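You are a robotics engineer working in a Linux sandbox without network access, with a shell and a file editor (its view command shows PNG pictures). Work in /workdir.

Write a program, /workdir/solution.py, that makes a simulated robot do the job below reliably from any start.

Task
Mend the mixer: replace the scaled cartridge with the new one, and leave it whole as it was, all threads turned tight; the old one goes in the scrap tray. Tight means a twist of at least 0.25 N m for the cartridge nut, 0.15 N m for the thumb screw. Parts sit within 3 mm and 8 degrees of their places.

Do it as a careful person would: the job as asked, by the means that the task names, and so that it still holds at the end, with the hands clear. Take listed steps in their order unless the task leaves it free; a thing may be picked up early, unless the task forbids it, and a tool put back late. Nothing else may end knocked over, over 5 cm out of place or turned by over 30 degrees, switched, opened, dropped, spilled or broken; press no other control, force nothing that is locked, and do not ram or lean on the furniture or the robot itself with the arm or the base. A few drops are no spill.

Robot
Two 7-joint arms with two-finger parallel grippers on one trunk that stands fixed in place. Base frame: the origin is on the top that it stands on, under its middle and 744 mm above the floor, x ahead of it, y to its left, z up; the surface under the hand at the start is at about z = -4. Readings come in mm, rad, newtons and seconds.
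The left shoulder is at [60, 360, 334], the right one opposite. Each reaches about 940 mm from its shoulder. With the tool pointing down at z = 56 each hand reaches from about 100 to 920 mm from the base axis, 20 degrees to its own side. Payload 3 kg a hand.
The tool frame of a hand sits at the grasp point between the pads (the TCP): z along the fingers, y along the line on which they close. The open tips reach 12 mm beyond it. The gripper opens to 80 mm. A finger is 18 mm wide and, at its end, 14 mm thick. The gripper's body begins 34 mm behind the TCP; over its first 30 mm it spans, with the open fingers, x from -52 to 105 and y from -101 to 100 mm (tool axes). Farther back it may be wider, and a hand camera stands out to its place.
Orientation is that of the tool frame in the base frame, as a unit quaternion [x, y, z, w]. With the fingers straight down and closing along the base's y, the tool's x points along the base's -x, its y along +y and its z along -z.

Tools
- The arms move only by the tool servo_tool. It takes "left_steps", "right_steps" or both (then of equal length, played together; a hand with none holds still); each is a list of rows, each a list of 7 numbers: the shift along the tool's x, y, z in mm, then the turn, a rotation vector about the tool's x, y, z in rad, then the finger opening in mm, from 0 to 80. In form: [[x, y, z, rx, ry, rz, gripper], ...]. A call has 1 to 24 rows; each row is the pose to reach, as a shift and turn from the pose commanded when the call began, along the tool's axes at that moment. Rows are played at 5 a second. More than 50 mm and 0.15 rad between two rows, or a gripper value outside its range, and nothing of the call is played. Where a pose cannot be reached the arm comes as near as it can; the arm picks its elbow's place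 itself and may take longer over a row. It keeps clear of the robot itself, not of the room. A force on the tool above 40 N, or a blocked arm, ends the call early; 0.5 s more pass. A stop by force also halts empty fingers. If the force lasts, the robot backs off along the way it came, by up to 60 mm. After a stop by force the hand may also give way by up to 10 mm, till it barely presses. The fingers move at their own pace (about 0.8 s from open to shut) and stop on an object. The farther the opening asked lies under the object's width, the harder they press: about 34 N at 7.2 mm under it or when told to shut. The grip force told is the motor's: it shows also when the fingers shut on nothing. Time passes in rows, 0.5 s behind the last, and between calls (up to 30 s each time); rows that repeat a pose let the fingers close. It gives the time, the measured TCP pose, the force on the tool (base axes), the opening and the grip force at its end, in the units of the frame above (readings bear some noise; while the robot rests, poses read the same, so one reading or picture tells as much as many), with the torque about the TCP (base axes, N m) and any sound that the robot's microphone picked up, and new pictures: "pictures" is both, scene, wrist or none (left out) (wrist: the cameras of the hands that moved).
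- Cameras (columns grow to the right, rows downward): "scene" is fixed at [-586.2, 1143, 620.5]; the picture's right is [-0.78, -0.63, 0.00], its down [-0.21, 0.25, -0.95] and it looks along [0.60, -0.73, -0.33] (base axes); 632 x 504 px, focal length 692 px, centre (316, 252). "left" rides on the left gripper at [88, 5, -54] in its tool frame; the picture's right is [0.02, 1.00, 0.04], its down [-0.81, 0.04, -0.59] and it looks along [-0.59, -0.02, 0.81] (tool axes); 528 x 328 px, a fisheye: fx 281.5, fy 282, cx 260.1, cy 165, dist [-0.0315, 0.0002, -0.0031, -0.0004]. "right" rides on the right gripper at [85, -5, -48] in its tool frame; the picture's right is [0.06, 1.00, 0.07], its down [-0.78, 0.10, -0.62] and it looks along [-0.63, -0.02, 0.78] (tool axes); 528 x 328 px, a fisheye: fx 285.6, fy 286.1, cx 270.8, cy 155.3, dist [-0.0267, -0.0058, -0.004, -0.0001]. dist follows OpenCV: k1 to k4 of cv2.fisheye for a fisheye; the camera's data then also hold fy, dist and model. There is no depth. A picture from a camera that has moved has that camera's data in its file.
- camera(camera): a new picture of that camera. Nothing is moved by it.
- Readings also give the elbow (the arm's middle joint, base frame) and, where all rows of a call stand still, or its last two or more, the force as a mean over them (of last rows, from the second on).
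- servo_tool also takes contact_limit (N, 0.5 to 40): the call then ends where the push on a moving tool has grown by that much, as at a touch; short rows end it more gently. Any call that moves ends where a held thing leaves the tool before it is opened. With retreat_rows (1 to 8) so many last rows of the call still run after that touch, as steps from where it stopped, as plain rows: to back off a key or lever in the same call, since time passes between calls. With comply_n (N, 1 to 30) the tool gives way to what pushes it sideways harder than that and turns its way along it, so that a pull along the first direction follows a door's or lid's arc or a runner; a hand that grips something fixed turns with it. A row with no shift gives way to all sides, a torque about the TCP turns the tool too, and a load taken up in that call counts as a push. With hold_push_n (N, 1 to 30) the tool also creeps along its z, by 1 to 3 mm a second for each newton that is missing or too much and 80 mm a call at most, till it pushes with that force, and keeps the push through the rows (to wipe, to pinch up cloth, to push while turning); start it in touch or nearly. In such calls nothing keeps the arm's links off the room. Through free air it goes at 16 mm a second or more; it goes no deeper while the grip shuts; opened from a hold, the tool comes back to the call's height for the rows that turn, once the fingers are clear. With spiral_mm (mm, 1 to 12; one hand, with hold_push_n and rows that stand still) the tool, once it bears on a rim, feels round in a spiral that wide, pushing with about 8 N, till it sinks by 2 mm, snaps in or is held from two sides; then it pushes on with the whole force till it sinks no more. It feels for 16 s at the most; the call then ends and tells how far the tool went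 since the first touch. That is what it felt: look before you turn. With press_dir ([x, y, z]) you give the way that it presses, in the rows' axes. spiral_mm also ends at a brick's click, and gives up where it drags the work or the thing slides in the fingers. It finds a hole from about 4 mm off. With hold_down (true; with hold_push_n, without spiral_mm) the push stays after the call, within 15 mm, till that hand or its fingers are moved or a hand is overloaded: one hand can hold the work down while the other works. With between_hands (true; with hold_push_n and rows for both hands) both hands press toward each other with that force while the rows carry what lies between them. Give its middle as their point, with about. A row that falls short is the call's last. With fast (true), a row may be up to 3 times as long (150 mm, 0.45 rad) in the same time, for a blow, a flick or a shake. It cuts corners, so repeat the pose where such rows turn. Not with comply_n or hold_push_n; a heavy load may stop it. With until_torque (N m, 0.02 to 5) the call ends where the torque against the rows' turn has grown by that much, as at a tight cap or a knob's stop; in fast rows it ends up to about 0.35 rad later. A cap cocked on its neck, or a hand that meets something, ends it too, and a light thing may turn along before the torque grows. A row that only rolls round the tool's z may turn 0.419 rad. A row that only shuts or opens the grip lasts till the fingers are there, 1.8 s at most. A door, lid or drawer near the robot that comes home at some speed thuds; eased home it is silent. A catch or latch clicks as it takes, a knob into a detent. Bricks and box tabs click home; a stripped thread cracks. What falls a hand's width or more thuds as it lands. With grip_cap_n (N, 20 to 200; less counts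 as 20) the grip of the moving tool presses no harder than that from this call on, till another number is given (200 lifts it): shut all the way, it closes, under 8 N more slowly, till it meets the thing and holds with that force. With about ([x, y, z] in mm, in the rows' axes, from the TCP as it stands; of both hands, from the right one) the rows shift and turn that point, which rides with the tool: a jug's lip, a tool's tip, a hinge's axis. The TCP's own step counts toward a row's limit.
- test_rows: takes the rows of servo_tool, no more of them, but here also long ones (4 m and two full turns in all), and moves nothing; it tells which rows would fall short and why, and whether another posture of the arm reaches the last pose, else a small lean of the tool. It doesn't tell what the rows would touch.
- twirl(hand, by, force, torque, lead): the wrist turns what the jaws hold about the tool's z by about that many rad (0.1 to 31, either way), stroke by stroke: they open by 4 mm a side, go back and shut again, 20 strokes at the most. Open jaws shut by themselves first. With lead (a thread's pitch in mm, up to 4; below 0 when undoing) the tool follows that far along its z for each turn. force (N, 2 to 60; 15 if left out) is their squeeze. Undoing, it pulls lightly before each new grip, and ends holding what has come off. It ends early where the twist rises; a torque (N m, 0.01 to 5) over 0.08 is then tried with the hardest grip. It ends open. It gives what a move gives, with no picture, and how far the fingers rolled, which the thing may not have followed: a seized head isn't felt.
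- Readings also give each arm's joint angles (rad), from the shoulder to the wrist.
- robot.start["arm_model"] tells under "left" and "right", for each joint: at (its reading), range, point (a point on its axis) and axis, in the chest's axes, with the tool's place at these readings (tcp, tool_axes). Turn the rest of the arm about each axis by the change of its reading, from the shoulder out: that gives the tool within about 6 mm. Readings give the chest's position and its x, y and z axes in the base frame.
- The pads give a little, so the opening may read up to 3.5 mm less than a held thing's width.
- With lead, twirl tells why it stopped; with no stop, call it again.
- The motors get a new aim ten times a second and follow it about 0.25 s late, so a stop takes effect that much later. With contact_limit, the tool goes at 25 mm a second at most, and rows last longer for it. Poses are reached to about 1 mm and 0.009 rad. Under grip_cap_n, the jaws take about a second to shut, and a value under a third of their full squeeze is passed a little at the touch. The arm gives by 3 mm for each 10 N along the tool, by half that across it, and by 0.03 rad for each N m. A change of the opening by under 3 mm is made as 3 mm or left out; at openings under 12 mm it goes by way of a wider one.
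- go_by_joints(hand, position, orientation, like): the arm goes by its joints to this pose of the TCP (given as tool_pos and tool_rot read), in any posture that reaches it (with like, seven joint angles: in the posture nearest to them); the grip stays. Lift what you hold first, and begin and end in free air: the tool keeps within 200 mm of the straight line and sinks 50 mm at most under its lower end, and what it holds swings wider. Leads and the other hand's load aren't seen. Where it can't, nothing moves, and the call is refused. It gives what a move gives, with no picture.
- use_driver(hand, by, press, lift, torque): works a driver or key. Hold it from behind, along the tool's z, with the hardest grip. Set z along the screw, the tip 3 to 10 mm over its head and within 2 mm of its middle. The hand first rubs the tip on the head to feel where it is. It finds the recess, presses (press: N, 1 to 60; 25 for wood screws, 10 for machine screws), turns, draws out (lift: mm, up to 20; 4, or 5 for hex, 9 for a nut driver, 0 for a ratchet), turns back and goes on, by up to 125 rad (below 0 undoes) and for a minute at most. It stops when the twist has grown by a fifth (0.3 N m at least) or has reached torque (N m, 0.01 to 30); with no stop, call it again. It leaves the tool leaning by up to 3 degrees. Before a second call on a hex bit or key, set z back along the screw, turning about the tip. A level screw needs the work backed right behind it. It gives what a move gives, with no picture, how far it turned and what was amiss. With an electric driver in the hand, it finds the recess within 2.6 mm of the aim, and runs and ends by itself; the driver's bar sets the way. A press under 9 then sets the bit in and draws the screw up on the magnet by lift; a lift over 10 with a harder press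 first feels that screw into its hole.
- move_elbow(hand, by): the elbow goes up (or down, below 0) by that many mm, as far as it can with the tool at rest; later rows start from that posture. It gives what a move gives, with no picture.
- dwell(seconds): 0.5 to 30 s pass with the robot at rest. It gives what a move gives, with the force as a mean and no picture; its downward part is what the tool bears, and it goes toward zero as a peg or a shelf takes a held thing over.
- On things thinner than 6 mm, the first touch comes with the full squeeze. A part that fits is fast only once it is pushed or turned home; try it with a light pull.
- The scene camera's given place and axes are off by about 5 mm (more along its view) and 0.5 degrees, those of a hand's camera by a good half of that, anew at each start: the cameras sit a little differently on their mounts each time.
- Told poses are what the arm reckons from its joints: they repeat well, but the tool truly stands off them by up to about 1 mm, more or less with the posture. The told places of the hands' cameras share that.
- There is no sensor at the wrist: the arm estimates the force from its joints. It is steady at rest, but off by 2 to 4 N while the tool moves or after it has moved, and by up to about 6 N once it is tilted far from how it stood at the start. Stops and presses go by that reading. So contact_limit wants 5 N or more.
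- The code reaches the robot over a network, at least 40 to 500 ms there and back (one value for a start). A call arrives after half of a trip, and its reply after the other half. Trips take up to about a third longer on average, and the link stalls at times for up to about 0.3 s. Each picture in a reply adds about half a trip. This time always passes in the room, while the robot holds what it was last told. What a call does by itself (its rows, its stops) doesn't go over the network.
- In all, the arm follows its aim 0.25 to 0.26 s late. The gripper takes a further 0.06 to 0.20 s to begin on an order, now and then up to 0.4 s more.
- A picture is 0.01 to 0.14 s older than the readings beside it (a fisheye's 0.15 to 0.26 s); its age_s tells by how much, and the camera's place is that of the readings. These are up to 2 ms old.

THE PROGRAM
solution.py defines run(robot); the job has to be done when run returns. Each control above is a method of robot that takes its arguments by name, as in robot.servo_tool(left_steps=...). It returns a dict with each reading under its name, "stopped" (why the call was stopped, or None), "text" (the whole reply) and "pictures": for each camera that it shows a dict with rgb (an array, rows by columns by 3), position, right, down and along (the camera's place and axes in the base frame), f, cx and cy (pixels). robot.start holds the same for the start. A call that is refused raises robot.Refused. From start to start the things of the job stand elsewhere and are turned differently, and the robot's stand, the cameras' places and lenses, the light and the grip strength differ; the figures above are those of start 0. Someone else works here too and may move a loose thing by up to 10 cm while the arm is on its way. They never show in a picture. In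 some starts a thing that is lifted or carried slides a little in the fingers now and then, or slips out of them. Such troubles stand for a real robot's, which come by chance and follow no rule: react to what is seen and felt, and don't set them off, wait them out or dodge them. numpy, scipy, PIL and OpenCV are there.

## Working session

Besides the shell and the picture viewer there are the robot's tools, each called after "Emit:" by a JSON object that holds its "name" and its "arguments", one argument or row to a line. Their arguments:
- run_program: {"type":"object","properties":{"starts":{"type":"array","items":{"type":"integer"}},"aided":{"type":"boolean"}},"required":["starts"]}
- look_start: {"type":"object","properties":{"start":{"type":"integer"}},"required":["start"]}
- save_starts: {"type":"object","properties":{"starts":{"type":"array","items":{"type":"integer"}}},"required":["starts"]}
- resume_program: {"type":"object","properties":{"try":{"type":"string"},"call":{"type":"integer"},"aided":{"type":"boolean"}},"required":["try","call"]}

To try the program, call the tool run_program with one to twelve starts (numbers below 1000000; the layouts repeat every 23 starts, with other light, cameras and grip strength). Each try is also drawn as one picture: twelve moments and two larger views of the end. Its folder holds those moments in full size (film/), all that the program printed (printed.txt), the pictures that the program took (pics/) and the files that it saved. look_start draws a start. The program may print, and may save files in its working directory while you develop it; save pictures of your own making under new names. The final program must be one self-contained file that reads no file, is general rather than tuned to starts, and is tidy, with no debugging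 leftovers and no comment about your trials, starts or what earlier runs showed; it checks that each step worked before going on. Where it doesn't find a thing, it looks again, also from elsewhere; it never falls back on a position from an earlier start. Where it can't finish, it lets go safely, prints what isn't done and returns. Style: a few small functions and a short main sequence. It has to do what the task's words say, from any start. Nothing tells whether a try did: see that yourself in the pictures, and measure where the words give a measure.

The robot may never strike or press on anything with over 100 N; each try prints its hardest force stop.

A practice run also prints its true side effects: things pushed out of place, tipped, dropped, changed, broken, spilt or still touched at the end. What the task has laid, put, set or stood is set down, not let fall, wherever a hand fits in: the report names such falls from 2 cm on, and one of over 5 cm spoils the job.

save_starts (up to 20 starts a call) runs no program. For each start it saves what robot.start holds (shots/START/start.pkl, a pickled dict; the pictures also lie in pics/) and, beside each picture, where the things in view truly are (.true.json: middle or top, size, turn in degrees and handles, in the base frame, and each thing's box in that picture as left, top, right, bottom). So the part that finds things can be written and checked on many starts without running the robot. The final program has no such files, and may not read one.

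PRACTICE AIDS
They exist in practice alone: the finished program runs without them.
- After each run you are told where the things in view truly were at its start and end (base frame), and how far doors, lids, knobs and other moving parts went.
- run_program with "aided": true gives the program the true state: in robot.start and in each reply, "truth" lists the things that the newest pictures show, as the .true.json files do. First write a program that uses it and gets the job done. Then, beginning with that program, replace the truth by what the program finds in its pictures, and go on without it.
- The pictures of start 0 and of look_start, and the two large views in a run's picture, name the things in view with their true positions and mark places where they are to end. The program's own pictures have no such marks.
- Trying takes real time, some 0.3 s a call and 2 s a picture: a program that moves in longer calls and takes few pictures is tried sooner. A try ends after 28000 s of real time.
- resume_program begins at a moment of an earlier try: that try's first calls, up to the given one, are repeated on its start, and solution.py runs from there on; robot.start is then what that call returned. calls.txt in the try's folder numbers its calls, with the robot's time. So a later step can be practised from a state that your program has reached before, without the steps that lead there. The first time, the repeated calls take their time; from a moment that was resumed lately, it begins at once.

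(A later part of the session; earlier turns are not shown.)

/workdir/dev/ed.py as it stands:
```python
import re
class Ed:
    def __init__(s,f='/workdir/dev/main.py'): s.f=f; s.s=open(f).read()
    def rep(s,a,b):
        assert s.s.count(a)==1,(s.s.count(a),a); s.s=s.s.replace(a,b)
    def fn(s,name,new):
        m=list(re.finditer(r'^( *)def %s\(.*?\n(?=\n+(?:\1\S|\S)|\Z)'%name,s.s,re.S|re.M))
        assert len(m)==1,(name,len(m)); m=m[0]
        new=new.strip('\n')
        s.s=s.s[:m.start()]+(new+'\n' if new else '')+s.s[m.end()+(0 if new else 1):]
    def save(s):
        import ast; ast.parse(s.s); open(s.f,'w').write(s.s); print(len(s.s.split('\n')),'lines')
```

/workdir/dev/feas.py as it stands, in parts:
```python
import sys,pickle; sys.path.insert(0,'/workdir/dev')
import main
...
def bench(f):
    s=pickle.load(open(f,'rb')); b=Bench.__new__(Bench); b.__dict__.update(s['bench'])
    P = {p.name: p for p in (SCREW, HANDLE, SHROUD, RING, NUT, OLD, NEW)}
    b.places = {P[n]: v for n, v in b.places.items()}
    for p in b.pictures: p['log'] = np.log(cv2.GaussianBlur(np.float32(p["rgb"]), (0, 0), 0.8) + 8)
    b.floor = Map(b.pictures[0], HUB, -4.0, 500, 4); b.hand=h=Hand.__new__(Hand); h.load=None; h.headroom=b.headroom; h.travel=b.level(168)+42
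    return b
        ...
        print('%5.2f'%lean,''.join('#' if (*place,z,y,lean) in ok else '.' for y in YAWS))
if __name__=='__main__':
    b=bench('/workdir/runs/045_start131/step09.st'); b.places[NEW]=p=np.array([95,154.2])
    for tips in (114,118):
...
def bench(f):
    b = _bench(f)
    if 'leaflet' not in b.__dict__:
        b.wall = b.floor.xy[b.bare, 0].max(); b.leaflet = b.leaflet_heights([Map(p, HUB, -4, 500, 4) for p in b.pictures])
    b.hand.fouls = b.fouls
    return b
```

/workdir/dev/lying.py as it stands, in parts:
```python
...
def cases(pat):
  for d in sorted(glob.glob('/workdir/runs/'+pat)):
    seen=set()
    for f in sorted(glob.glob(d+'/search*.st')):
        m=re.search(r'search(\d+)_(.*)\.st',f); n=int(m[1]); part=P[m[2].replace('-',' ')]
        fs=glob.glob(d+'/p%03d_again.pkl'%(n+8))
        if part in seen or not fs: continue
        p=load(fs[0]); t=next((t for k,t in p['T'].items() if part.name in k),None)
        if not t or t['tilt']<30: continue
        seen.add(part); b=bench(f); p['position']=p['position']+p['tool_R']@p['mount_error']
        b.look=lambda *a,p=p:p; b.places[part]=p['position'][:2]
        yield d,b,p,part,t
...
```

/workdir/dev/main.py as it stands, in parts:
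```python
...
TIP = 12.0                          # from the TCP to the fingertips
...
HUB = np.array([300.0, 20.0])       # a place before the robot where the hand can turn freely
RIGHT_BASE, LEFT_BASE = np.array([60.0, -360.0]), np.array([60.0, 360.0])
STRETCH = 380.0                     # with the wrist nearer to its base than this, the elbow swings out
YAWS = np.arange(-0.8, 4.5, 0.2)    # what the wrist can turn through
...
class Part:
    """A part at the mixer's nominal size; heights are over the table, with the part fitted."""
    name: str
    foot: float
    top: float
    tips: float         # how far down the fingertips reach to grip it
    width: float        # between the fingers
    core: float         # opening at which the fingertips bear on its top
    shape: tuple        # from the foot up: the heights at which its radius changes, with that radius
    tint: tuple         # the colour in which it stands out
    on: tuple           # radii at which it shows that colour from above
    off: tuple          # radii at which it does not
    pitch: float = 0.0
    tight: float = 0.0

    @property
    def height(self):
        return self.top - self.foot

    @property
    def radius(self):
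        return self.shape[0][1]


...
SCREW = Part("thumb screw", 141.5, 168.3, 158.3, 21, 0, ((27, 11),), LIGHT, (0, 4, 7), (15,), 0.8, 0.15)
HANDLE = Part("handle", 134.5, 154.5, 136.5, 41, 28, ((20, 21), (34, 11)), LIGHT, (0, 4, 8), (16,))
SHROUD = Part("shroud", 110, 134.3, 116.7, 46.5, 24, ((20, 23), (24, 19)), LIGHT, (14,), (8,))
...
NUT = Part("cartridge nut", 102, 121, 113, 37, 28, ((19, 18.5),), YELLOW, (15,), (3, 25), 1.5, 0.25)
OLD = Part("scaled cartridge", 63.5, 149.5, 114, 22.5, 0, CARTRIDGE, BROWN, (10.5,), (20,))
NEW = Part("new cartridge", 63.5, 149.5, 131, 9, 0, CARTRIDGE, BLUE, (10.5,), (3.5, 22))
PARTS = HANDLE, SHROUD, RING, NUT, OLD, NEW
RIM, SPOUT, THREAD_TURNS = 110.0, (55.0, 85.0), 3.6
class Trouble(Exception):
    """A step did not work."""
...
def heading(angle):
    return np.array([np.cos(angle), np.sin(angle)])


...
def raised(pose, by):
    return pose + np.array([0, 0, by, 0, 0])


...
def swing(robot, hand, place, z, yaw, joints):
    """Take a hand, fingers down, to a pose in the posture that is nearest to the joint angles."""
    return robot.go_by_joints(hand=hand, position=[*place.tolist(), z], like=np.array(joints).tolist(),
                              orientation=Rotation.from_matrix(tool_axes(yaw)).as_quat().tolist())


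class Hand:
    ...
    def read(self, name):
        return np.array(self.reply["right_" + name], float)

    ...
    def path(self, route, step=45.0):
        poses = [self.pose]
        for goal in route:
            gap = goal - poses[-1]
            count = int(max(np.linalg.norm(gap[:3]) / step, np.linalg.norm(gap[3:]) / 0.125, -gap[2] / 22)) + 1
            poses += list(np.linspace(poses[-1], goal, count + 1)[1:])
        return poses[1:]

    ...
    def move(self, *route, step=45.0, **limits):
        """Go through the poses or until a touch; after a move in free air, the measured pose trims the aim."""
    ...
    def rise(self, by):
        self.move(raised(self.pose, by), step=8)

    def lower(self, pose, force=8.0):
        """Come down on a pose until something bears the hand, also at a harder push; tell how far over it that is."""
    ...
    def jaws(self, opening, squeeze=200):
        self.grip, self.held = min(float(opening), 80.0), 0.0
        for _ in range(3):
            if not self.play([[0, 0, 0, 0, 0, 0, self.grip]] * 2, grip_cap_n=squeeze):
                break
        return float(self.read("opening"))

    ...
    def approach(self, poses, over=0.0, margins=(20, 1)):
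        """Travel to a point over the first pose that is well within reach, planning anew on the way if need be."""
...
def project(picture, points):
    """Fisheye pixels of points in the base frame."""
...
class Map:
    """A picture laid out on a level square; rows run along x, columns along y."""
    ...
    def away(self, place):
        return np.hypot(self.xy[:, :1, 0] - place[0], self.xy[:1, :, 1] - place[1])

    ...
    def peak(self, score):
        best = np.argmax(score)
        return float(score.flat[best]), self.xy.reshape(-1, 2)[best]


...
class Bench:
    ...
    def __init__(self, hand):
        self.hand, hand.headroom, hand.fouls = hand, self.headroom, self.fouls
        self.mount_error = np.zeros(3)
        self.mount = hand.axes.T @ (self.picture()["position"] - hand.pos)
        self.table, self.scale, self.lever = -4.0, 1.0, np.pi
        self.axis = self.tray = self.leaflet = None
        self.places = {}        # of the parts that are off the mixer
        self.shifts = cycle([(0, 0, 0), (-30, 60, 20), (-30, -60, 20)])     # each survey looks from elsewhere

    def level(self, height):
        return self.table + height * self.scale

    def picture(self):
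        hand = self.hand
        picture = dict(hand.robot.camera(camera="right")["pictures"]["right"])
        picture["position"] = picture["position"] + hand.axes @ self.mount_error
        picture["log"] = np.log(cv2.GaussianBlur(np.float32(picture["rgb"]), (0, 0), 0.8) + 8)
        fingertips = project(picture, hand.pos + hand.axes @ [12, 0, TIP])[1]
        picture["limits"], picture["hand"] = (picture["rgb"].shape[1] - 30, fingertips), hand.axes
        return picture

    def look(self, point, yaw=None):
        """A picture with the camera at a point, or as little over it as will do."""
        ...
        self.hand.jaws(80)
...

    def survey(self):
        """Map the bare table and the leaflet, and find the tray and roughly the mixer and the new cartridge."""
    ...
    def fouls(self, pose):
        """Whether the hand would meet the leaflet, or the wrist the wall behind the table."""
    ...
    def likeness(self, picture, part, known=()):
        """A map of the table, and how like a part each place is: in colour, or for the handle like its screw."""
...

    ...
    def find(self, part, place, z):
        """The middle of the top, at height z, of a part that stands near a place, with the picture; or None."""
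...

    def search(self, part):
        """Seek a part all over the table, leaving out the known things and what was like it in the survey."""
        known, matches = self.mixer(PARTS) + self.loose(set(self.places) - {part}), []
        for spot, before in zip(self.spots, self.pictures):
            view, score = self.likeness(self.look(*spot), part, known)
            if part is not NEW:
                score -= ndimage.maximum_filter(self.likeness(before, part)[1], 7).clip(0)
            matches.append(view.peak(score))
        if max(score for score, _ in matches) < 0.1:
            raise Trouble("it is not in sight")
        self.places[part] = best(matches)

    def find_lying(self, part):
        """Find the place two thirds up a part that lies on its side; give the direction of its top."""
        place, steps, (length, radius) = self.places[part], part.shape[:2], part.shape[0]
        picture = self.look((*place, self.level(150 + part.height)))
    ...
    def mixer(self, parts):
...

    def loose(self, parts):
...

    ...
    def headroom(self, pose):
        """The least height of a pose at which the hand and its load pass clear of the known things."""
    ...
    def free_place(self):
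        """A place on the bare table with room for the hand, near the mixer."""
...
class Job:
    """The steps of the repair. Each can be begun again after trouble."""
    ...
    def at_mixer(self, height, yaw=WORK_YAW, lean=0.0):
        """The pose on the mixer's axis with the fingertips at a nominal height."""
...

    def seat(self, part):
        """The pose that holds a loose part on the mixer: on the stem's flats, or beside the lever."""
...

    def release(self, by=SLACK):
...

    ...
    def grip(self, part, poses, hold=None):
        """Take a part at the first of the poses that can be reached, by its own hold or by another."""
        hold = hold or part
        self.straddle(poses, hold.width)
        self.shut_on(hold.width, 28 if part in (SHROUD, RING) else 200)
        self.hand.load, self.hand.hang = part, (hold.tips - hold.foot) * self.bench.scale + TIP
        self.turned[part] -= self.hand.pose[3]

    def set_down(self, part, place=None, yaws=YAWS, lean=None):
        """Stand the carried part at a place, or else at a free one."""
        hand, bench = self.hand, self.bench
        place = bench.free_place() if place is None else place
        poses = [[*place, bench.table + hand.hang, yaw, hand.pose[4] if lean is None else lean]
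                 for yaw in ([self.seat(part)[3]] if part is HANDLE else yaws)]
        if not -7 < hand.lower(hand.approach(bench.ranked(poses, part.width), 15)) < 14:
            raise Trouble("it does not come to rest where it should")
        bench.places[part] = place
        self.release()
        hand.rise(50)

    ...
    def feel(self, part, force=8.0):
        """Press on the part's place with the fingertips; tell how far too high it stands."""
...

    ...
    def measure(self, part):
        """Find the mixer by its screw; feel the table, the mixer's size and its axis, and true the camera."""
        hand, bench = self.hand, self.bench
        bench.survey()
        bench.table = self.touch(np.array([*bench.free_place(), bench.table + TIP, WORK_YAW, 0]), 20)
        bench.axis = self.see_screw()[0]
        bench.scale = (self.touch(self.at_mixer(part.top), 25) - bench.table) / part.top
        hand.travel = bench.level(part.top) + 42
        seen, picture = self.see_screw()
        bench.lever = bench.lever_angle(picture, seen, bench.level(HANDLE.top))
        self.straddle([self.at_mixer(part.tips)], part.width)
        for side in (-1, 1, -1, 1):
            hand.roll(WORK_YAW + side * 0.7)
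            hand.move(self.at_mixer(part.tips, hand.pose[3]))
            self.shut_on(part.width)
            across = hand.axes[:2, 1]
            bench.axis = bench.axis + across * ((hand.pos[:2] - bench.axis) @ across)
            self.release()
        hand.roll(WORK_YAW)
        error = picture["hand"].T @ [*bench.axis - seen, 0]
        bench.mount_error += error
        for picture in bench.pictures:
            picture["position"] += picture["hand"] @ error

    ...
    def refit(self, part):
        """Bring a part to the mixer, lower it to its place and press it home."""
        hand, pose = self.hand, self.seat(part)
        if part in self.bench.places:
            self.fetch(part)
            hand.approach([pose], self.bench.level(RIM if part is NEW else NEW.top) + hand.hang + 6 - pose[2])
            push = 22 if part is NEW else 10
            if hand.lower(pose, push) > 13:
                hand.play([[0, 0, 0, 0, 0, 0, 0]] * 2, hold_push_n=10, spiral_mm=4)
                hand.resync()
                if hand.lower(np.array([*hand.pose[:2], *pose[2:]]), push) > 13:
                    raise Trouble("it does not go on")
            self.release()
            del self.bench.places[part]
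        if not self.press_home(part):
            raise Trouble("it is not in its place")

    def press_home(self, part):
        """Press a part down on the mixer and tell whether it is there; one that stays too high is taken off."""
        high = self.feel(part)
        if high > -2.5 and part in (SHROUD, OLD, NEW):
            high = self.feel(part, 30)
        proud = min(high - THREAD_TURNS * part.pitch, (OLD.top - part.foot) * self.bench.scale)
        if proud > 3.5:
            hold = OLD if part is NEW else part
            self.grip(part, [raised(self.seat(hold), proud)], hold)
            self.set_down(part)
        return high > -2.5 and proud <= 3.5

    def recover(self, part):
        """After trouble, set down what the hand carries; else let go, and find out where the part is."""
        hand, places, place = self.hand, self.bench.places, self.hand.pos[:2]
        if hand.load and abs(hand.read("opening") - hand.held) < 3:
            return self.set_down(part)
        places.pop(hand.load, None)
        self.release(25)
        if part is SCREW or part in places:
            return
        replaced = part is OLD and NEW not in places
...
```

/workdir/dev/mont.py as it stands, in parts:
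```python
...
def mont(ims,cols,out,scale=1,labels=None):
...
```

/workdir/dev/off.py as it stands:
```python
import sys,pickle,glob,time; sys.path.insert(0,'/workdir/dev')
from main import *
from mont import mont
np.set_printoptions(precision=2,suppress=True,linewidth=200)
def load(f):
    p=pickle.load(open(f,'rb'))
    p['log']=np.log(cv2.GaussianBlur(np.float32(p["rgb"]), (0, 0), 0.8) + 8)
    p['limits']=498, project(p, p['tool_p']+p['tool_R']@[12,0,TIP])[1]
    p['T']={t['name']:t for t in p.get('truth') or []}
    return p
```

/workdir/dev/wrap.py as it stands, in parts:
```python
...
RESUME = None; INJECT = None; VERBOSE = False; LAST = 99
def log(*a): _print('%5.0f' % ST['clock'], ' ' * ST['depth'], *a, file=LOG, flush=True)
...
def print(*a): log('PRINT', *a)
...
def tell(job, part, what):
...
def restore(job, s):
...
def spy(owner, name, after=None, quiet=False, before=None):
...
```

```bash
cd /workdir/dev && cat > srch2.py <<'E'
import sys,re; sys.path.insert(0,'/workdir/dev')
from off import *
from feas import bench
P={p.name:p for p in PARTS}
def cases(pat,names):
  for d in sorted(glob.glob('/workdir/runs/'+pat)):
    seen=[]
    for f in sorted(glob.glob(d+'/search*.st')):
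        m=re.search(r'search(\d+)_(.*)\.st',f); n=int(m[1]); part=P[m[2].replace('-',' ')]
        if not any(x in part.name for x in names): continue
        fs=[glob.glob(d+'/p%03d_search.pkl'%(n+k)) for k in range(1,5)]
        if not all(fs): continue
        ps=[load(x[0]) for x in fs]
        t=next((t for p in ps for k,t in p['T'].items() if (part.name if part is not HANDLE else 'thumb') in k),None)
        if not t or any(q is part and np.linalg.norm(np.subtract(c,t['centre']))<10 for q,c in seen): continue
        seen.append((part,t['centre']))
        try: b=bench(f)
        except Exception: continue
        for p in ps: p['position']=p['position']+p['tool_R']@p['mount_error']
        if len(b.pictures)!=4 or max(np.linalg.norm(p['position']-q['position']) for p,q in zip(ps,b.pictures))>20: continue
        b.spots=[(k,0) for k in range(4)]; b.look=lambda k,_,ps=ps:ps[k]
        yield d.split('/')[-1].replace('_start','/'),b,ps,part,t
if __name__=='__main__':
  bad=0;n=0
  for d,b,ps,part,t in cases(sys.argv[1],sys.argv[2:]):
        try: b.search(part); r=b.places[part]
        except Trouble as e: r=np.array([9999,0])
        n+=1
        if np.linalg.norm(r-t['centre'][:2])>35: bad+=1; print(d,part.name,r,t['centre'],t['tilt'])
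  print(bad,'of',n)
E
time python3 srch2.py '0[5-8]*' shroud ring nut cartridge handle; cat > /tmp/v.py <<'E'
exec(open('/workdir/dev/srch2.py').read().split("if __name__")[0])
ims=[]
for d,b,ps,part,t in cases('080_start409',['shroud']):
    known=b.mixer(PARTS)+b.loose(set(b.places)-{part})
    for p,q in zip(ps,b.pictures):
        v,s=b.likeness(p,part,known); s-=ndimage.maximum_filter(b.likeness(q, part)[1], 7).clip(0); print(v.peak(s),v.peak(s*(v.away(t['centre'])<30)))
        im=(255*((np.exp(v.colour)-8).clip(0,255)/255)**.7*(0.6+0.4*v.shown[...,None])).astype(np.uint8)
        ims.append(np.ascontiguousarray(im[::-1,::-1][120:520,0:480]))
mont(ims,2,'/workdir/dev/m.png',1)
E
python3 /tmp/v.py
```

```text
078/315 shroud [9999    0] [155.0, 709.0, 16.0] 90
078/321 new cartridge [283.5 293. ] [297.0, 346.0, 17.0] 90
078/322 shroud [9999    0] [434.0, 301.0, 21.0] 90
080/407 limiter ring [9999    0] [325.0, -59.0, -4.0] 0
4 of 139
(0.20641488864980778, array([235.5,  72.5])) (0.20641488864980778, array([235.5,  72.5]))
(0.21548917165606435, array([226.5,  50. ])) (0.21548917165606435, array([226.5,  50. ]))
(0.19517053272762053, array([217.5,  48.5])) (0.19517053272762053, array([217.5,  48.5]))
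(0.19911504919874473, array([213. ,  54.5])) (0.19911504919874473, array([213. ,  54.5]))
real	4m44.098s
user	4m38.668s
sys	0m3.103s
```

View /workdir/dev/m.png

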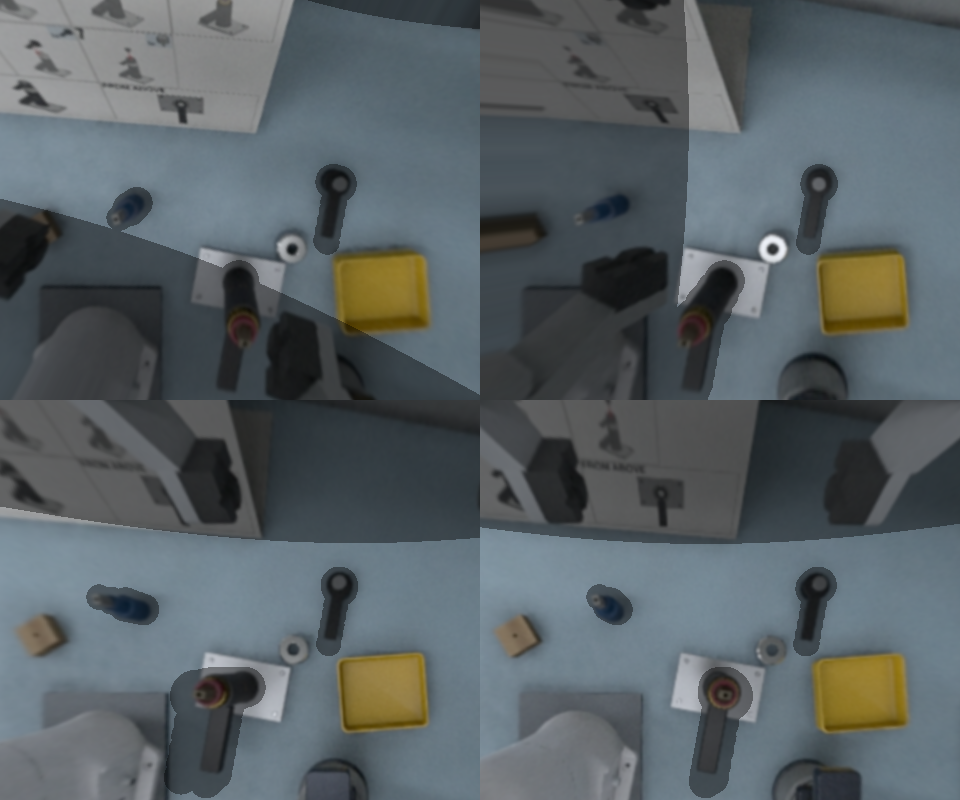

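```bash
cd /workdir/dev && grep -E "FELL|search|MEASURED" ../runs/080_start409/log.txt | cut -c1-150; ls ../runs/080_start409/*.st | xargs -n1 basename | grep search; cat > /tmp/v.py <<'E'
exec(open('/workdir/dev/srch2.py').read().split("if __name__")[0])
d='/workdir/runs/080_start409'
for f in sorted(glob.glob(d+'/search*shroud.st')):
    n=int(re.search(r'search(\d+)_',f)[1]); b=bench(f); part=SHROUD
    ps=[load(glob.glob(d+'/p%03d_*.pkl'%(n+k))[0]) for k in range(1,5)]
    known=b.mixer(PARTS)+b.loose(set(b.places)-{part})
    for p,q in zip(ps,b.pictures):
        p['position']=p['position']+p['tool_R']@p['mount_error']; p['limits']=498, project(p, p['tool_p']+p['tool_R']@[12,0,TIP])[1]
        v,s=b.likeness(p,part,known); s-=ndimage.maximum_filter(b.likeness(q, part)[1], 7).clip(0); print(v.peak(s),v.peak(s*(v.away([226,61])<30))[0],p['position']-q['position'],p['limits'][1],q['limits'][1])
E
python3 /tmp/v.py
```

```text
  140  MEASURED [168.3 141.1] table -9.6 scale 0.969 lever -100.5 mount [2.78 -0.77 1.52] tray [159.0 -73.0]
  270   search shroud
  301     FELL found [426.0 197.0]
  301     TRUE FELL shroud [226.0, 61.0, 2.0] yaw -98.0 tilt 0 [-10.0, 13.0]
  747    search limiter ring
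  775      FELL found [405.0 -116.5]
  775      TRUE FELL limiter ring [402.0, -111.0, -5.0] yaw -101.0 tilt 0 [-10.0, -1.0]
  833    search shroud
  860      FELL found [456.0 500.0]
  860      TRUE FELL shroud [226.0, 61.0, 2.0] yaw -98.0 tilt 0 [-10.0, 13.0]
search006_shroud.st
search018_limiter-ring.st
search026_shroud.st
(0.20787029457702688, array([ -99., -379.])) 0.20641488864980778 [ 1.9   0.59 -0.01] 243.7712187224572 236.36423635258797
(0.22828918982950336, array([426., 197.])) 0.21548917165606435 [ 0.9  -0.   -1.02] 244.0457498394831 235.71849268483282
(0.21167758569375542, array([456., 500.])) 0.19517053272762053 [ 0.5   0.59 -0.1 ] 244.22914285701123 236.76593480366023
(0.19911504919874473, array([213. ,  54.5])) 0.19911504919874473 [1.2  0.71 0.12] 243.76330984374056 235.6817543182811
(0.20574967277090497, array([235.5,  71. ])) 0.20574967277090497 [-0.2   0.28  0.4 ] 243.5860963754011 236.36423635258797
(0.2204551902364437, array([687. , 213.5])) 0.21611317878096967 [-0.6  0.6 -0.3] 244.16043947189968 235.71849268483282
(0.22176322059509762, array([456., 500.])) 0.1864865901238326 [-0.4   0.69 -0.61] 244.37820055266383 236.76593480366023
(0.19334918441414656, array([216. ,  51.5])) 0.19334918441414656 [ 0.7   1.01 -0.09] 243.6220660887837 235.6817543182811
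```

```bash
cd /workdir/dev && python3 - <<'E'
from ed import Ed
e=Ed()
e.rep('''        picture["position"] = picture["position"] + hand.axes @ self.mount_error
        picture["log"] = np.log(cv2.GaussianBlur(np.float32(picture["rgb"]), (0, 0), 0.8) + 8)
        fingertips = project(picture, hand.pos + hand.axes @ [12, 0, TIP])[1]
''','''        fingertips = project(picture, hand.pos + hand.axes @ [12, 0, TIP])[1]
        picture["position"] = picture["position"] + hand.axes @ self.mount_error
        picture["log"] = np.log(cv2.GaussianBlur(np.float32(picture["rgb"]), (0, 0), 0.8) + 8)
''')
e.fn('search','''
    def search(self, part):
        """Seek a part all over the table, leaving out the known things and what was like it in the survey."""
        known, scores = self.mixer(PARTS) + self.loose(set(self.places) - {part}), []
        for spot, before in zip(self.spots, self.pictures):
            view, score = self.likeness(self.look(*spot), part, known)
            if part is not NEW:
                view, usual = self.likeness(before, part)
                score = (score - ndimage.maximum_filter(usual, 7).clip(0)).clip(0) * view.shown
            scores.append(score)
        score, place = view.peak(np.linalg.norm(scores, axis=0))
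        if score < 0.1:
            raise Trouble("it is not in sight")
        self.places[part] = place
''')
e.save()
E
(python3 srch2.py '0[5-8]*' shroud ring nut cartridge handle > /tmp/srch.txt 2>&1 &) ; cat > /tmp/d.py <<'E'
import sys; sys.path.insert(0,'/workdir/dev')
from off import *
from feas import bench
b=bench('/workdir/runs/080_start401/step07.st'); b.hand.load=NUT; b.hand.hang=23; pl=b.free_place(); print(b.wall,pl,{k.name:v for k,v in b.places.items()})
print(''.join('#' if b.fouls(np.array([*pl,20,y,0])) else '.' for y in YAWS))
v=Map(b.pictures[1],HUB,b.table,500,2); I=np.uint8(np.clip(np.exp(v.colour)-8,0,255))
h=cv2.resize(np.float32(b.leaflet),I.shape[:2],interpolation=0); bare=cv2.resize(np.uint8(b.bare),I.shape[:2],interpolation=0)>0
for m,c in ((h>0,(255,0,0)),(h>60,(255,255,0)),(bare,(0,255,0))): I[m&~ndimage.binary_erosion(m)]=c
for p in [pl,*b.places.values()]: cv2.circle(I,tuple(int(x) for x in ((p-v.xy[0,0])/2)[::-1]),6,(255,0,255),1)
cv2.imwrite('/workdir/dev/m.png',I[::-1,::-1,::-1])
E
python3 /tmp/d.py; cat > /tmp/p.py <<'E'
import glob,re
for f in sorted(glob.glob('/workdir/runs/0[4-8]*/log.txt')):
    L=open(f).read().split('\n')
    for i,l in enumerate(L):
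        if re.match(r'\s*\d+\s+recover ',l):
            for j in range(i+1,min(i+5,len(L))):
                m=re.search(r'feel -> (\S+)',L[j])
                if m and float(m[1])>(9 if 'nut' in l else 5):
                    nxt=[re.sub(r'\s+',' ',x)[:48]+x[x.find(' open'):][:11]*('open' in x) for x in L[j+1:j+9] if 'TROUBLE' in x or 'STEP' in x][:2]
                    print(f.split('/')[-2].replace('_start','/'),l.split('recover')[1],m[1],nxt,'FAIL' if any('Not done' in x for x in L) else 'ok'); break
E
python3 /tmp/p.py | cut -c1-200
```

```text
928 lines
648.0 [ 432. -440.] {'new cartridge': array([169.5, 167. ]), 'handle': array([ 372., -140.]), 'shroud': array([ 424., -248.]), 'limiter ring': array([336., 124.])}
...........................
045/121  scaled cartridge 26.09 [' 407 TROUBLE in straddle the fingers met somethi open 43.6 ', ' 422 TROUBLE in straddle the fingers met somethi open 43.6 '] FAIL
045/128  handle 22.70 [' 195 TROUBLE in shut_on the fingers did not find open 14.9 ', ' 204 TROUBLE in shut_on the fingers did not find open 14.9 '] FAIL
049/219  handle 24.23 [' 806 TROUBLE in shut_on the fingers did not find open 0.0 c', ' 814 TROUBLE in shut_on the fingers did not find open 17.1 '] ok
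074/314  scaled cartridge 18.58 [' 1301 TROUBLE in straddle the fingers met someth open 39.9 ', ' 1322 TROUBLE in straddle the fingers met someth open 43.8 '] FAIL
074/319  scaled cartridge 17.70 [' 2264 TROUBLE in straddle the fingers met someth open 37.9 ', ' 2291 TROUBLE in straddle the fingers met someth open 38.1 '] FAIL
074/320  new cartridge 21.23 [] ok
078/308  handle 22.09 [' 237 TROUBLE in shut_on the fingers did not find open 0.0 c', ' 244 TROUBLE in shut_on the fingers did not find open 14.4 '] FAIL
080/406  scaled cartridge 23.74 [' 430 STEP 9 refit new cartridge call 304'] ok
080/407  shroud 16.31 [' 267 TROUBLE in shut_on the fingers did not find open 53.8 ', ' 286 TROUBLE in approach the held thing left the open 47.2 '] FAIL
```

View /workdir/dev/m.png

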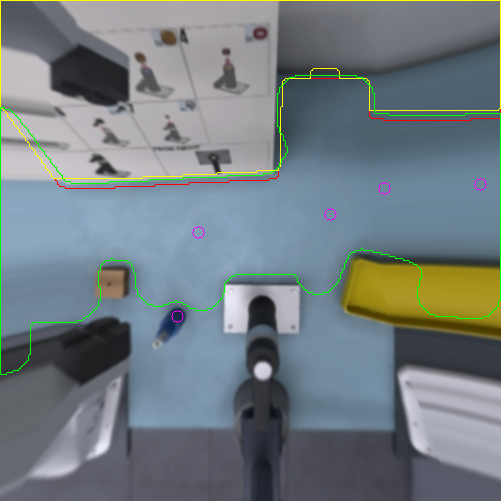

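```bash
cd /workdir/dev && python3 - <<'E'
from ed import Ed
e=Ed()
e.rep('''        hub = [np.array([*HUB, *pose[2:]]) for pose in high]
        detours = [[], hub, [raised(self.way_in, high[0][2] - self.way_in[2]), hub[1]]]
''','''        outward = (self.pose + goal)[:2] / 2 - RIGHT_BASE
        hub, bow = ([np.array([*place, *pose[2:]]) for pose in high]
                    for place in (HUB, RIGHT_BASE + (STRETCH + 30) * outward / np.linalg.norm(outward)))
        detours = [[], hub, [raised(self.way_in, high[0][2] - self.way_in[2]), hub[1]], bow]
''')
e.rep('''        if hand.load:
            hand.lower(raised(hand.pose, self.bench.table + hand.hang - hand.pose[2]))
''','''        if hand.load:
            with suppress(FellShort):
                hand.rise(min(self.bench.headroom(hand.pose) - hand.pose[2], 0))
            hand.lower(raised(hand.pose, self.bench.table + hand.hang - hand.pose[2]))
''')
e.save()
E
cat res.py; cat > ../solution.py <<'E'
from PIL import Image
def run(robot):
    r=robot.servo_tool(right_steps=[[0,0,-25,0,0,0,80]]*3+[[0,0,-50,0,0,0,80]]*3,pictures='both')
    for k in r['pictures']: Image.fromarray(r['pictures'][k]['rgb']).save(k+'.png')
    for t in r['truth']:
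        if t['name'] in ('mixer handle','tap shroud','thumb screw','limiter ring'): print(t['name'],t['centre'],t['yaw'],t['tilt'])
E
```

```text
932 lines
# usage: res.py RUN STEP [extra files...] -> solution.py ; prints call
import sys,pickle,base64,zlib
raw=open(f'/workdir/runs/{sys.argv[1]}/step{int(sys.argv[2]):02d}.st','rb').read()
s=open('/workdir/dev/main.py').read()+open('/workdir/dev/wrap.py').read()
s+='\nRESUME = pickle.loads(zlib.decompress(base64.b64decode(%r)))\n'%base64.b64encode(zlib.compress(raw))
for f in sys.argv[3:]: s+= open(f).read() if f.endswith('.py') else '\n'+f+'\n'
open('/workdir/solution.py','w').write(s)
print('call',pickle.loads(raw)['calls'])
```

Emit:
{"name": "resume_program", "arguments": {
  "try": "078_start308",
  "call": 145,
  "aided": true
}}

```text
start 308: the program ran to its end; ended at 218 s after 1 calls; force stops 0; side effects: none; picture: runs/081_start308/film.png
truly, at the start (base frame, mm): new cartridge middle [149.0, 230.0, 36.0], turned -137.0 degrees; mixer handle middle [141.0, 92.0, 131.0], turned -90.0 degrees; tap shroud middle [173.0, 92.0, 110.0], turned -90.0 degrees; thumb screw middle [173.0, 92.0, 142.0], turned 39.0 degrees; scrap top [203.0, -118.0, -1.0], turned -103.0 degrees; leaflet middle [420.0, 367.0, 117.0], turned -109.0 degrees; scrap tray middle [203.0, -118.0, 10.0], turned -103.0 degrees
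truly, at the end (base frame, mm): new cartridge middle [149.0, 230.0, 36.0], turned -137.0 degrees; mixer handle middle [141.0, 84.0, 115.0], turned -81.0 degrees; tap shroud middle [173.0, 92.0, 110.0], turned -90.0 degrees; thumb screw middle [148.0, 85.0, 147.0], turned 119.0 degrees; scaled cartridge middle [173.0, 92.0, 96.0], turned -90.0 degrees; scrap top [203.0, -118.0, -1.0], turned -103.0 degrees; scrap tray middle [203.0, -118.0, 10.0], turned -103.0 degrees; screw rest middle [207.0, 318.0, 19.0], turned 164.0 degrees; leaflet middle [420.0, 367.0, 117.0], turned -109.0 degrees
mixer handle [141.0, 84.0, 115.0] -81.0 59
tap shroud [173.0, 92.0, 110.0] -90.0 0
thumb screw [148.0, 85.0, 147.0] 119.0 70
```

Emit:
{"name": "resume_program", "arguments": {
  "try": "080_start407",
  "call": 155,
  "aided": true
}}

```text
start 407: the program ran to its end; ended at 236 s after 1 calls; force stops 0; side effects: none; picture: runs/082_start407/film.png
truly, at the start (base frame, mm): new cartridge middle [96.0, 155.0, 37.0], turned 40.0 degrees; mixer handle middle [142.0, 102.0, 146.0], turned -104.0 degrees; tap shroud middle [177.0, 93.0, 122.0], turned -104.0 degrees; thumb screw middle [177.0, 93.0, 159.0], turned -84.0 degrees; scrap top [126.0, -152.0, -5.0], turned -124.0 degrees; leaflet middle [524.0, 403.0, 121.0], turned -108.0 degrees
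truly, at the end (base frame, mm): new cartridge middle [96.0, 155.0, 37.0], turned 40.0 degrees; limiter ring middle [178.0, 94.0, 126.0], turned -106.0 degrees; mixer handle middle [336.0, 62.0, 2.0], turned -105.0 degrees; cartridge nut middle [177.0, 93.0, 111.0], turned -104.0 degrees; tap shroud middle [186.0, 95.0, 138.0], turned -72.0 degrees; thumb screw middle [371.0, 53.0, 11.0], turned 12.0 degrees; scaled cartridge middle [177.0, 93.0, 106.0], turned -104.0 degrees; scrap top [126.0, -152.0, -5.0], turned -124.0 degrees; scrap tray middle [126.0, -152.0, 5.0], turned -124.0 degrees; screw rest middle [217.0, 347.0, 2.0], turned -65.0 degrees
limiter ring [178.0, 94.0, 126.0] -106.0 0
mixer handle [336.0, 62.0, 2.0] -105.0 0
tap shroud [186.0, 95.0, 138.0] -72.0 32
thumb screw [371.0, 53.0, 11.0] 12.0 0
```

```bash
cd /workdir/dev && python3 - <<'E'
from mont import *
a=[load(f'/workdir/runs/{r}/{k}.png') for r in ('081_start308','082_start407') for k in ('right','scene')]
a=[x[:,100:430] if i%2==0 else cv2.resize(x[200:364,300:465],None,fx=2,fy=2) for i,x in enumerate(a)]
mont([np.ascontiguousarray((255*(i/255.)**0.7).astype(np.uint8)) for i in a],4,'m.png',0.9)
E
cat /tmp/srch.txt
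```

```text
074/315 new cartridge [-16.5 116. ] [-43.0, 144.0, 10.0] 90
078/315 shroud [9999    0] [155.0, 709.0, 16.0] 90
078/322 shroud [9999    0] [434.0, 301.0, 21.0] 90
080/407 limiter ring [9999    0] [325.0, -59.0, -4.0] 0
4 of 139
```

View /workdir/dev/m.png

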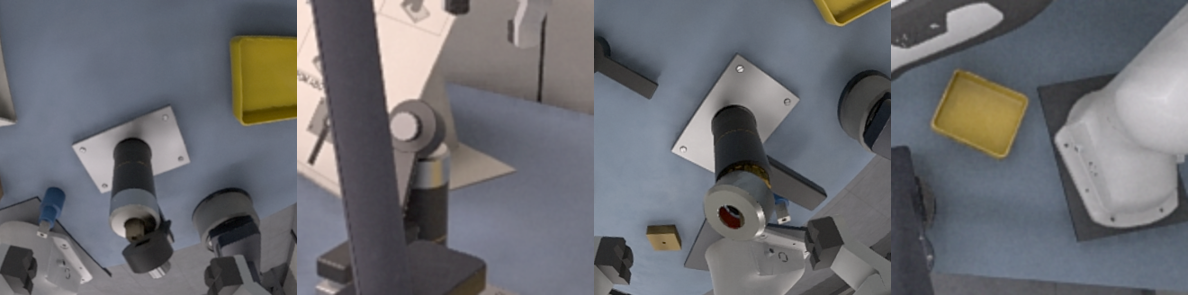

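```bash
cd /workdir/dev && python3 - <<'E'
from ed import Ed
e=Ed()
e.rep('''    tight: float = 0.0
''','''    tight: float = 0.0
    spread: float = 3.0     # by how much a grip on it may read too wide
''')
e.fn('shut_on','''
    def shut_on(self, part, squeeze=200):
        self.hand.held = self.hand.jaws(0, squeeze)
        if not -3 < self.hand.held - part.width * self.bench.scale < part.spread:
            raise Trouble("the fingers did not find the part")
''')
e.s=e.s.replace("self.shut_on(part.width)","self.shut_on(part)").replace("self.shut_on(hold.width,","self.shut_on(hold,")
e.rep('''    def set_down(self, part, place=None, yaws=YAWS, lean=None):''','''    def set_down(self, part, place=None, yaws=(), lean=None):''')
e.rep('''for yaw in ([self.seat(part)[3]] if part is HANDLE else yaws)]''','''for yaw in yaws or ([self.seat(part)[3]] if part is HANDLE else YAWS)]''')
e.fn('press_home','''
    def press_home(self, part):
        """Press a part down on the mixer and tell whether it is in place; one that stays too high is taken off."""
        high = self.feel(part)
        if -2.5 < high < part.height / 3 and part in (SHROUD, OLD, NEW):
            high = self.feel(part, 30)
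        proud = high - THREAD_TURNS * part.pitch
        if proud > 3.5:
            self.take_askew(part, proud)
        return high > -2.5 and proud <= 3.5

    def take_askew(self, part, proud):
        """Lift off a part that is caught on the mixer; a handle that has tipped onto the spout is levelled."""
        bench, hold = self.bench, replace(OLD if part is NEW else part, spread=12)
        if part is HANDLE and proud > 18:
            hub = *bench.axis + 19 * bench.scale * heading(bench.lever), bench.level(154)
            self.grip(part, [[*hub, bench.lever - np.pi, lean] for lean in (-0.2, 0, 0.2)], hold)
            return self.set_down(part, yaws=[bench.lever - np.pi], lean=self.hand.pose[4] + 0.8)
        self.grip(part, [raised(self.seat(OLD if part is NEW else part), min(proud, OLD.top - part.foot))], hold)
        self.set_down(part)
''')
e.save()
E
cat > x11.py <<'E'

# resume straight after a slip: recover, then go on
_att2 = Job.attempt
def attempt2(job, step, part):
    if ST['k'] + 1 == RESUME['k']:
        restore(job, RESUME); ST.update(step=step.__name__, part=part, tag='x'); job.hand.load = part; job.hand.held = 40
        job.bench.spots = RESUME['bench']['spots']
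        try: job.recover(part)
        except Trouble as e: log('PRINT', e)
        tell(job, part, 'recovered'); tell(job, SCREW, 'recovered')
        RESUME['bench']['places'] = {p.name: v for p, v in job.bench.places.items()}
    return _att2(job, step, part)
Job.attempt = attempt2
spy(Job, 'take_askew', before=lambda job, part, *a: (tell(job, part, 'askew'), tell(job, SCREW, 'askew')))
E
python3 res.py 078_start308 3 x11.py LAST=3
```

```text
941 lines
call 138
```

Emit:
{"name": "resume_program", "arguments": {
  "try": "078_start308",
  "call": 145,
  "aided": true
}}

```text
start 308: the program ran to its end; ended at 247 s after 25 calls; force stops 0; side effects: none; picture: runs/083_start308/film.png
truly, at the start (base frame, mm): new cartridge middle [149.0, 230.0, 36.0], turned -137.0 degrees; mixer handle middle [141.0, 92.0, 131.0], turned -90.0 degrees; tap shroud middle [173.0, 92.0, 110.0], turned -90.0 degrees; thumb screw middle [173.0, 92.0, 142.0], turned 39.0 degrees; scrap top [203.0, -118.0, -1.0], turned -103.0 degrees; leaflet middle [420.0, 367.0, 117.0], turned -109.0 degrees; scrap tray middle [203.0, -118.0, 10.0], turned -103.0 degrees
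truly, at the end (base frame, mm): new cartridge middle [149.0, 230.0, 36.0], turned -137.0 degrees; mixer handle middle [139.0, 87.0, 115.0], turned -79.0 degrees; tap shroud middle [173.0, 92.0, 110.0], turned -91.0 degrees; thumb screw middle [146.0, 88.0, 147.0], turned 121.0 degrees; scrap top [203.0, -118.0, -1.0], turned -103.0 degrees; scrap tray middle [203.0, -118.0, 10.0], turned -103.0 degrees; screw rest middle [207.0, 318.0, 19.0], turned 164.0 degrees; leaflet middle [420.0, 367.0, 117.0], turned -109.0 degrees
```

```bash
cd /workdir/dev && cut -c1-190 ../runs/083*/log.txt | head -40; python3 res.py 080_start407 4 x11.py LAST=5
```

```text
    0  recover handle
  226    lower -> 21.99 
  227   feel -> 21.99 
  227   TRUE askew handle [141.0, 84.0, 115.0] yaw -81.0 tilt 59 [66.0, 164.0] rel [-6.58 31.4 68.9] [172.9 92.0 184.1 2.00 0.00] p1
  227   TRUE askew thumb screw [148.0, 85.0, 147.0] yaw 120.0 tilt 71 [129.0, 165.0] rel [-4.70 24.6 36.9] [172.9 92.0 184.1 2.00 0.00] p2
  227   take_askew handle, 21.99
  240    TRUE held handle [140.0, 86.0, 115.0] yaw -79.0 tilt 60 [65.0, 165.0] rel [20.5 -4.94 23.3] [154.8 91.8 141.6 0.01 -0.20] p3
  240      TROUBLE in approach no way to reach it [154.8 91.8 141.6 0.01 -0.20] open 40.0 call 155 
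  240  PRINT no way to reach it
  240  TRUE recovered handle [140.0, 86.0, 115.0] yaw -79.0 tilt 60 [65.0, 165.0] rel [20.5 -4.94 23.3] [154.8 91.8 141.6 0.01 -0.20] p4
  240  TRUE recovered thumb screw [146.0, 89.0, 148.0] yaw 122.0 tilt 71 [130.0, 165.0] rel [8.0 -2.06 -7.8] [154.8 91.8 141.6 0.01 -0.20] p5
  240  STEP 3 take_off handle call 157
  244  lower -> 131.50 
  247  TRUE done handle [139.0, 87.0, 115.0] yaw -79.0 tilt 59 [66.0, 164.0] rel [20.7 -4.18 56.7] [148.3 91.6 175.2 0.01 -0.20] p6
  247  END
call 148
```

Emit:
{"name": "resume_program", "arguments": {
  "try": "080_start407",
  "call": 155,
  "aided": true
}}

```text
start 407: the program ran to its end; ended at 336 s after 73 calls; force stops 0; side effects: none; picture: runs/084_start407/film.png
truly, at the start (base frame, mm): new cartridge middle [96.0, 155.0, 37.0], turned 40.0 degrees; mixer handle middle [142.0, 102.0, 146.0], turned -104.0 degrees; tap shroud middle [177.0, 93.0, 122.0], turned -104.0 degrees; thumb screw middle [177.0, 93.0, 159.0], turned -84.0 degrees; scrap top [126.0, -152.0, -5.0], turned -124.0 degrees; leaflet middle [524.0, 403.0, 121.0], turned -108.0 degrees
truly, at the end (base frame, mm): new cartridge middle [96.0, 155.0, 37.0], turned 40.0 degrees; limiter ring middle [377.0, -148.0, -4.0], turned -109.0 degrees; mixer handle middle [336.0, 62.0, 2.0], turned -105.0 degrees; cartridge nut middle [177.0, 93.0, 111.0], turned -104.0 degrees; tap shroud middle [395.0, -27.0, 4.0], turned -56.0 degrees; thumb screw middle [371.0, 53.0, 11.0], turned 12.0 degrees; scaled cartridge middle [177.0, 93.0, 106.0], turned -104.0 degrees; scrap top [126.0, -152.0, -5.0], turned -124.0 degrees; scrap tray middle [126.0, -152.0, 5.0], turned -124.0 degrees
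```

```bash
cd /workdir/dev && cut -c1-190 ../runs/084*/log.txt | head -40
```

```text
    0  recover shroud
  244    lower -> 16.21 
  245   feel -> 16.21 
  245   TRUE askew shroud [186.0, 95.0, 138.0] yaw -70.0 tilt 32 [111.0, 166.0] rel [1.09 -8.5 40.2] [177.8 93.4 178.2 2.00 0.00] p1
  245   TRUE askew thumb screw [371.0, 53.0, 11.0] yaw 12.0 tilt 0 [-3.0, 25.0] rel [114.5 -160.3 167.5] [177.8 93.4 178.2 2.00 0.00] p2
  245   take_askew shroud, 16.21
  253    TRUE held shroud [185.0, 94.0, 139.0] yaw -70.0 tilt 30 [112.0, 165.0] rel [2.02 -0.16 9.2] [177.8 93.4 145.4 2.00 0.00] p3
  260      TROUBLE in lower the held thing left the tool [340.8 -51.6 29.3 2.00 0.00] open 47.9 call 167 
  260  PRINT the held thing left the tool
  260  TRUE recovered shroud [350.0, -46.0, 19.0] yaw -73.0 tilt 53 [-12.0, 49.0] rel [-1.32 -10.6 10.4] [340.8 -51.6 29.3 2.00 0.00] p4
  260  STEP 4 take_off shroud call 169
  262  PRINT take_off shroud: the held thing left the tool
  262  recover shroud
  274    lower -> -5.19 
  275   feel -> -5.19 
  275   search shroud
  275     unwind 
  308     FELL found [384.0 -40.0]
  308     TRUE FELL shroud [395.0, -27.0, 4.0] yaw -56.0 tilt 180 [-9.0, 17.0]
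  308  TRUE done shroud [395.0, -27.0, 4.0] yaw -56.0 tilt 180 [-9.0, 17.0] rel [-308.5 -192.0 267.3] [252.8 164.4 386.7 0.00 0.50] p10
  308  STEP 5 take_off limiter ring call 205
  324   TRUE held limiter ring [178.0, 93.0, 126.0] yaw -109.0 tilt 0 [121.0, 131.0] rel [0.43 0.54 9.7] [177.8 93.4 135.1 2.00 0.00] p11
  332    lower -> 0.50 
  336  TRUE done limiter ring [377.0, -148.0, -4.0] yaw -109.0 tilt 0 [-9.0, 1.0] rel [0.85 -1.15 59.2] [377.0 -147.3 55.0 2.00 0.00] p12
  336  END
```

```bash
cd /workdir/dev && python3 - <<'E'
from ed import Ed
e=Ed()
e.rep('''    def set_down(self, part, place=None, yaws=(), lean=None):''','''    def set_down(self, part, place=None, yaws=YAWS, lean=None):''')
e.rep('''for yaw in yaws or ([self.seat(part)[3]] if part is HANDLE else YAWS)]''','''for yaw in ([self.seat(part)[3]] if part is HANDLE and hand.pose[4] < 0.5 else yaws)]''')
e.fn('take_askew','')
e.fn('press_home','''
    def press_home(self, part):
        """Press a part down on the mixer and tell whether it is in place; set it on anew or lift it off if it is caught."""
        hand, hold = self.hand, OLD if part is NEW else part
        for twist in (0, 0.8, -0.8):
            high = self.feel(part)
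            if -2.5 < high < part.height / 3 and part in (SHROUD, OLD, NEW):
                high = self.feel(part, 30)
            proud = min(high - THREAD_TURNS * part.pitch, OLD.top - part.foot)
            if proud < 3.5:
                return high > -2.5
            if part is HANDLE and high > 18:
                self.level_handle()
            else:
                self.grip(part, [raised(self.seat(hold), proud) + [0, 0, 0, twist, 0]], replace(hold, spread=12))
            if part in (HANDLE, OLD, NEW):
                self.set_down(part)
                return False
            hand.move(raised(self.at_mixer(part.tips, hand.pose[3]), proud + 14), step=4)
            hand.lower(self.at_mixer(part.tips, hand.pose[3]))
            self.release()
        raise Trouble("it stays askew")

    def level_handle(self):
        """Take the handle where it has tipped over between the stem and the spout, and hold it level."""
        hand, bench = self.hand, self.bench
        hub = *bench.axis + 20 * bench.scale * heading(bench.lever), bench.level(154)
        self.grip(HANDLE, [[*hub, bench.lever - np.pi, lean] for lean in (-0.2, 0)], replace(HANDLE, spread=12))
        hand.approach([hand.pose + [0, 0, 35, by, 0.8] for by in (0, 1, 2)])
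''')
e.save()
E
sed -i "s/^spy(Job, 'take_askew'.*/spy(Job, 'level_handle', lambda out, job: (tell(job, HANDLE, 'level'), tell(job, SCREW, 'level'))); spy(Job, 'release', lambda out, job, *a: tell(job, ST['part'], 'released'), quiet=True)/" x11.py
python3 res.py 078_start308 3 x11.py LAST=3
```

```text
950 lines
call 138
```

Emit:
{"name": "resume_program", "arguments": {
  "try": "078_start308",
  "call": 145,
  "aided": true
}}

```text
start 308: the program ran to its end; ended at 270 s after 42 calls; force stops 0; side effects: none; picture: runs/085_start308/film.png
truly, at the start (base frame, mm): new cartridge middle [149.0, 230.0, 36.0], turned -137.0 degrees; mixer handle middle [141.0, 92.0, 131.0], turned -90.0 degrees; tap shroud middle [173.0, 92.0, 110.0], turned -90.0 degrees; thumb screw middle [173.0, 92.0, 142.0], turned 39.0 degrees; scrap top [203.0, -118.0, -1.0], turned -103.0 degrees; leaflet middle [420.0, 367.0, 117.0], turned -109.0 degrees; scrap tray middle [203.0, -118.0, 10.0], turned -103.0 degrees
truly, at the end (base frame, mm): new cartridge middle [149.0, 230.0, 36.0], turned -137.0 degrees; mixer handle middle [391.0, 39.0, 4.0], turned 99.0 degrees; tap shroud middle [173.0, 92.0, 110.0], turned -90.0 degrees; thumb screw middle [359.0, 34.0, 13.0], turned -31.0 degrees; scaled cartridge middle [173.0, 92.0, 96.0], turned -90.0 degrees; scrap top [203.0, -118.0, -1.0], turned -103.0 degrees; scrap tray middle [203.0, -118.0, 10.0], turned -103.0 degrees; screw rest middle [207.0, 318.0, 19.0], turned 164.0 degrees; leaflet middle [420.0, 367.0, 117.0], turned -109.0 degrees
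```

```bash
cd /workdir/dev && cut -c1-150 ../runs/085*/log.txt | head -40; python3 res.py 080_start407 4 x11.py LAST=4
```

```text
    0  recover handle
  218   TRUE released handle [141.0, 84.0, 115.0] yaw -81.0 tilt 59 [66.0, 164.0] rel [-85.9 34.5 49.7] [232.9 74.2 164.7 2.65 0.00] p1
  226    lower -> 22.09 
  227   feel -> 22.09 
  227   level_handle 
  239    TRUE held handle [141.0, 88.0, 115.0] yaw -76.0 tilt 59 [66.0, 164.0] rel [17.9 -3.50 23.9] [153.9 91.8 141.6 0.01 -0.20] p2
  246   TRUE level handle [125.0, 88.0, 167.0] yaw -80.0 tilt 17 [142.0, 192.0] rel [18.6 -3.37 23.8] [153.9 91.8 176.6 0.01 0.60] p3
  246   TRUE level thumb screw [154.0, 90.0, 183.0] yaw 147.0 tilt 17 [168.0, 199.0] rel [3.82 -1.60 -5.87] [153.9 91.8 176.6 0.01 0.60] p4
  249     RAISE [189.8, -250.1, 613.2] -> [166.0, -238.9, 617.9] [0.539, 0.286, 0.635]
  252     RAISE [182.0, -226.0, 605.9] -> [146.0, -209.0, 610.9] [0.939, 0.309, 0.236]
  265    lower -> 1.20 
  266    TRUE released handle [391.0, 39.0, 4.0] yaw 99.0 tilt 0 [-5.0, 14.0] rel [18.8 -1.57 21.0] [363.4 36.5 10.6 3.20 0.60] p5
  269  TRUE recovered handle [391.0, 39.0, 4.0] yaw 99.0 tilt 0 [-5.0, 14.0] rel [-9.4 -1.37 62.2] [363.4 36.5 60.6 3.20 0.60] p6
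  269  TRUE recovered thumb screw [359.0, 34.0, 13.0] yaw -31.0 tilt 0 [1.0, 25.0] rel [-30.9 1.55 36.5] [363.4 36.5 60.6 3.20 0.60] p7
  269  STEP 3 take_off handle call 179
  269  TRUE done handle [391.0, 39.0, 4.0] yaw 99.0 tilt 0 [-5.0, 14.0] rel [-9.4 -1.37 62.2] [363.4 36.5 60.6 3.20 0.60] p8
  269  END
call 148
```

Emit:
{"name": "resume_program", "arguments": {
  "try": "080_start407",
  "call": 155,
  "aided": true
}}

```text
start 407: the program ran to its end; ended at 323 s after 62 calls; force stops 0; side effects: none; picture: runs/086_start407/film.png
truly, at the start (base frame, mm): new cartridge middle [96.0, 155.0, 37.0], turned 40.0 degrees; mixer handle middle [142.0, 102.0, 146.0], turned -104.0 degrees; tap shroud middle [177.0, 93.0, 122.0], turned -104.0 degrees; thumb screw middle [177.0, 93.0, 159.0], turned -84.0 degrees; scrap top [126.0, -152.0, -5.0], turned -124.0 degrees; leaflet middle [524.0, 403.0, 121.0], turned -108.0 degrees
truly, at the end (base frame, mm): new cartridge middle [96.0, 155.0, 37.0], turned 40.0 degrees; limiter ring middle [178.0, 93.0, 126.0], turned -113.0 degrees; mixer handle middle [336.0, 62.0, 2.0], turned -105.0 degrees; cartridge nut middle [177.0, 93.0, 111.0], turned -104.0 degrees; tap shroud middle [340.0, -52.0, 4.0], turned -63.0 degrees; thumb screw middle [371.0, 53.0, 11.0], turned 12.0 degrees; scaled cartridge middle [177.0, 93.0, 106.0], turned -104.0 degrees; scrap top [126.0, -152.0, -5.0], turned -124.0 degrees; scrap tray middle [126.0, -152.0, 5.0], turned -124.0 degrees; screw rest middle [217.0, 347.0, 2.0], turned -65.0 degrees
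```

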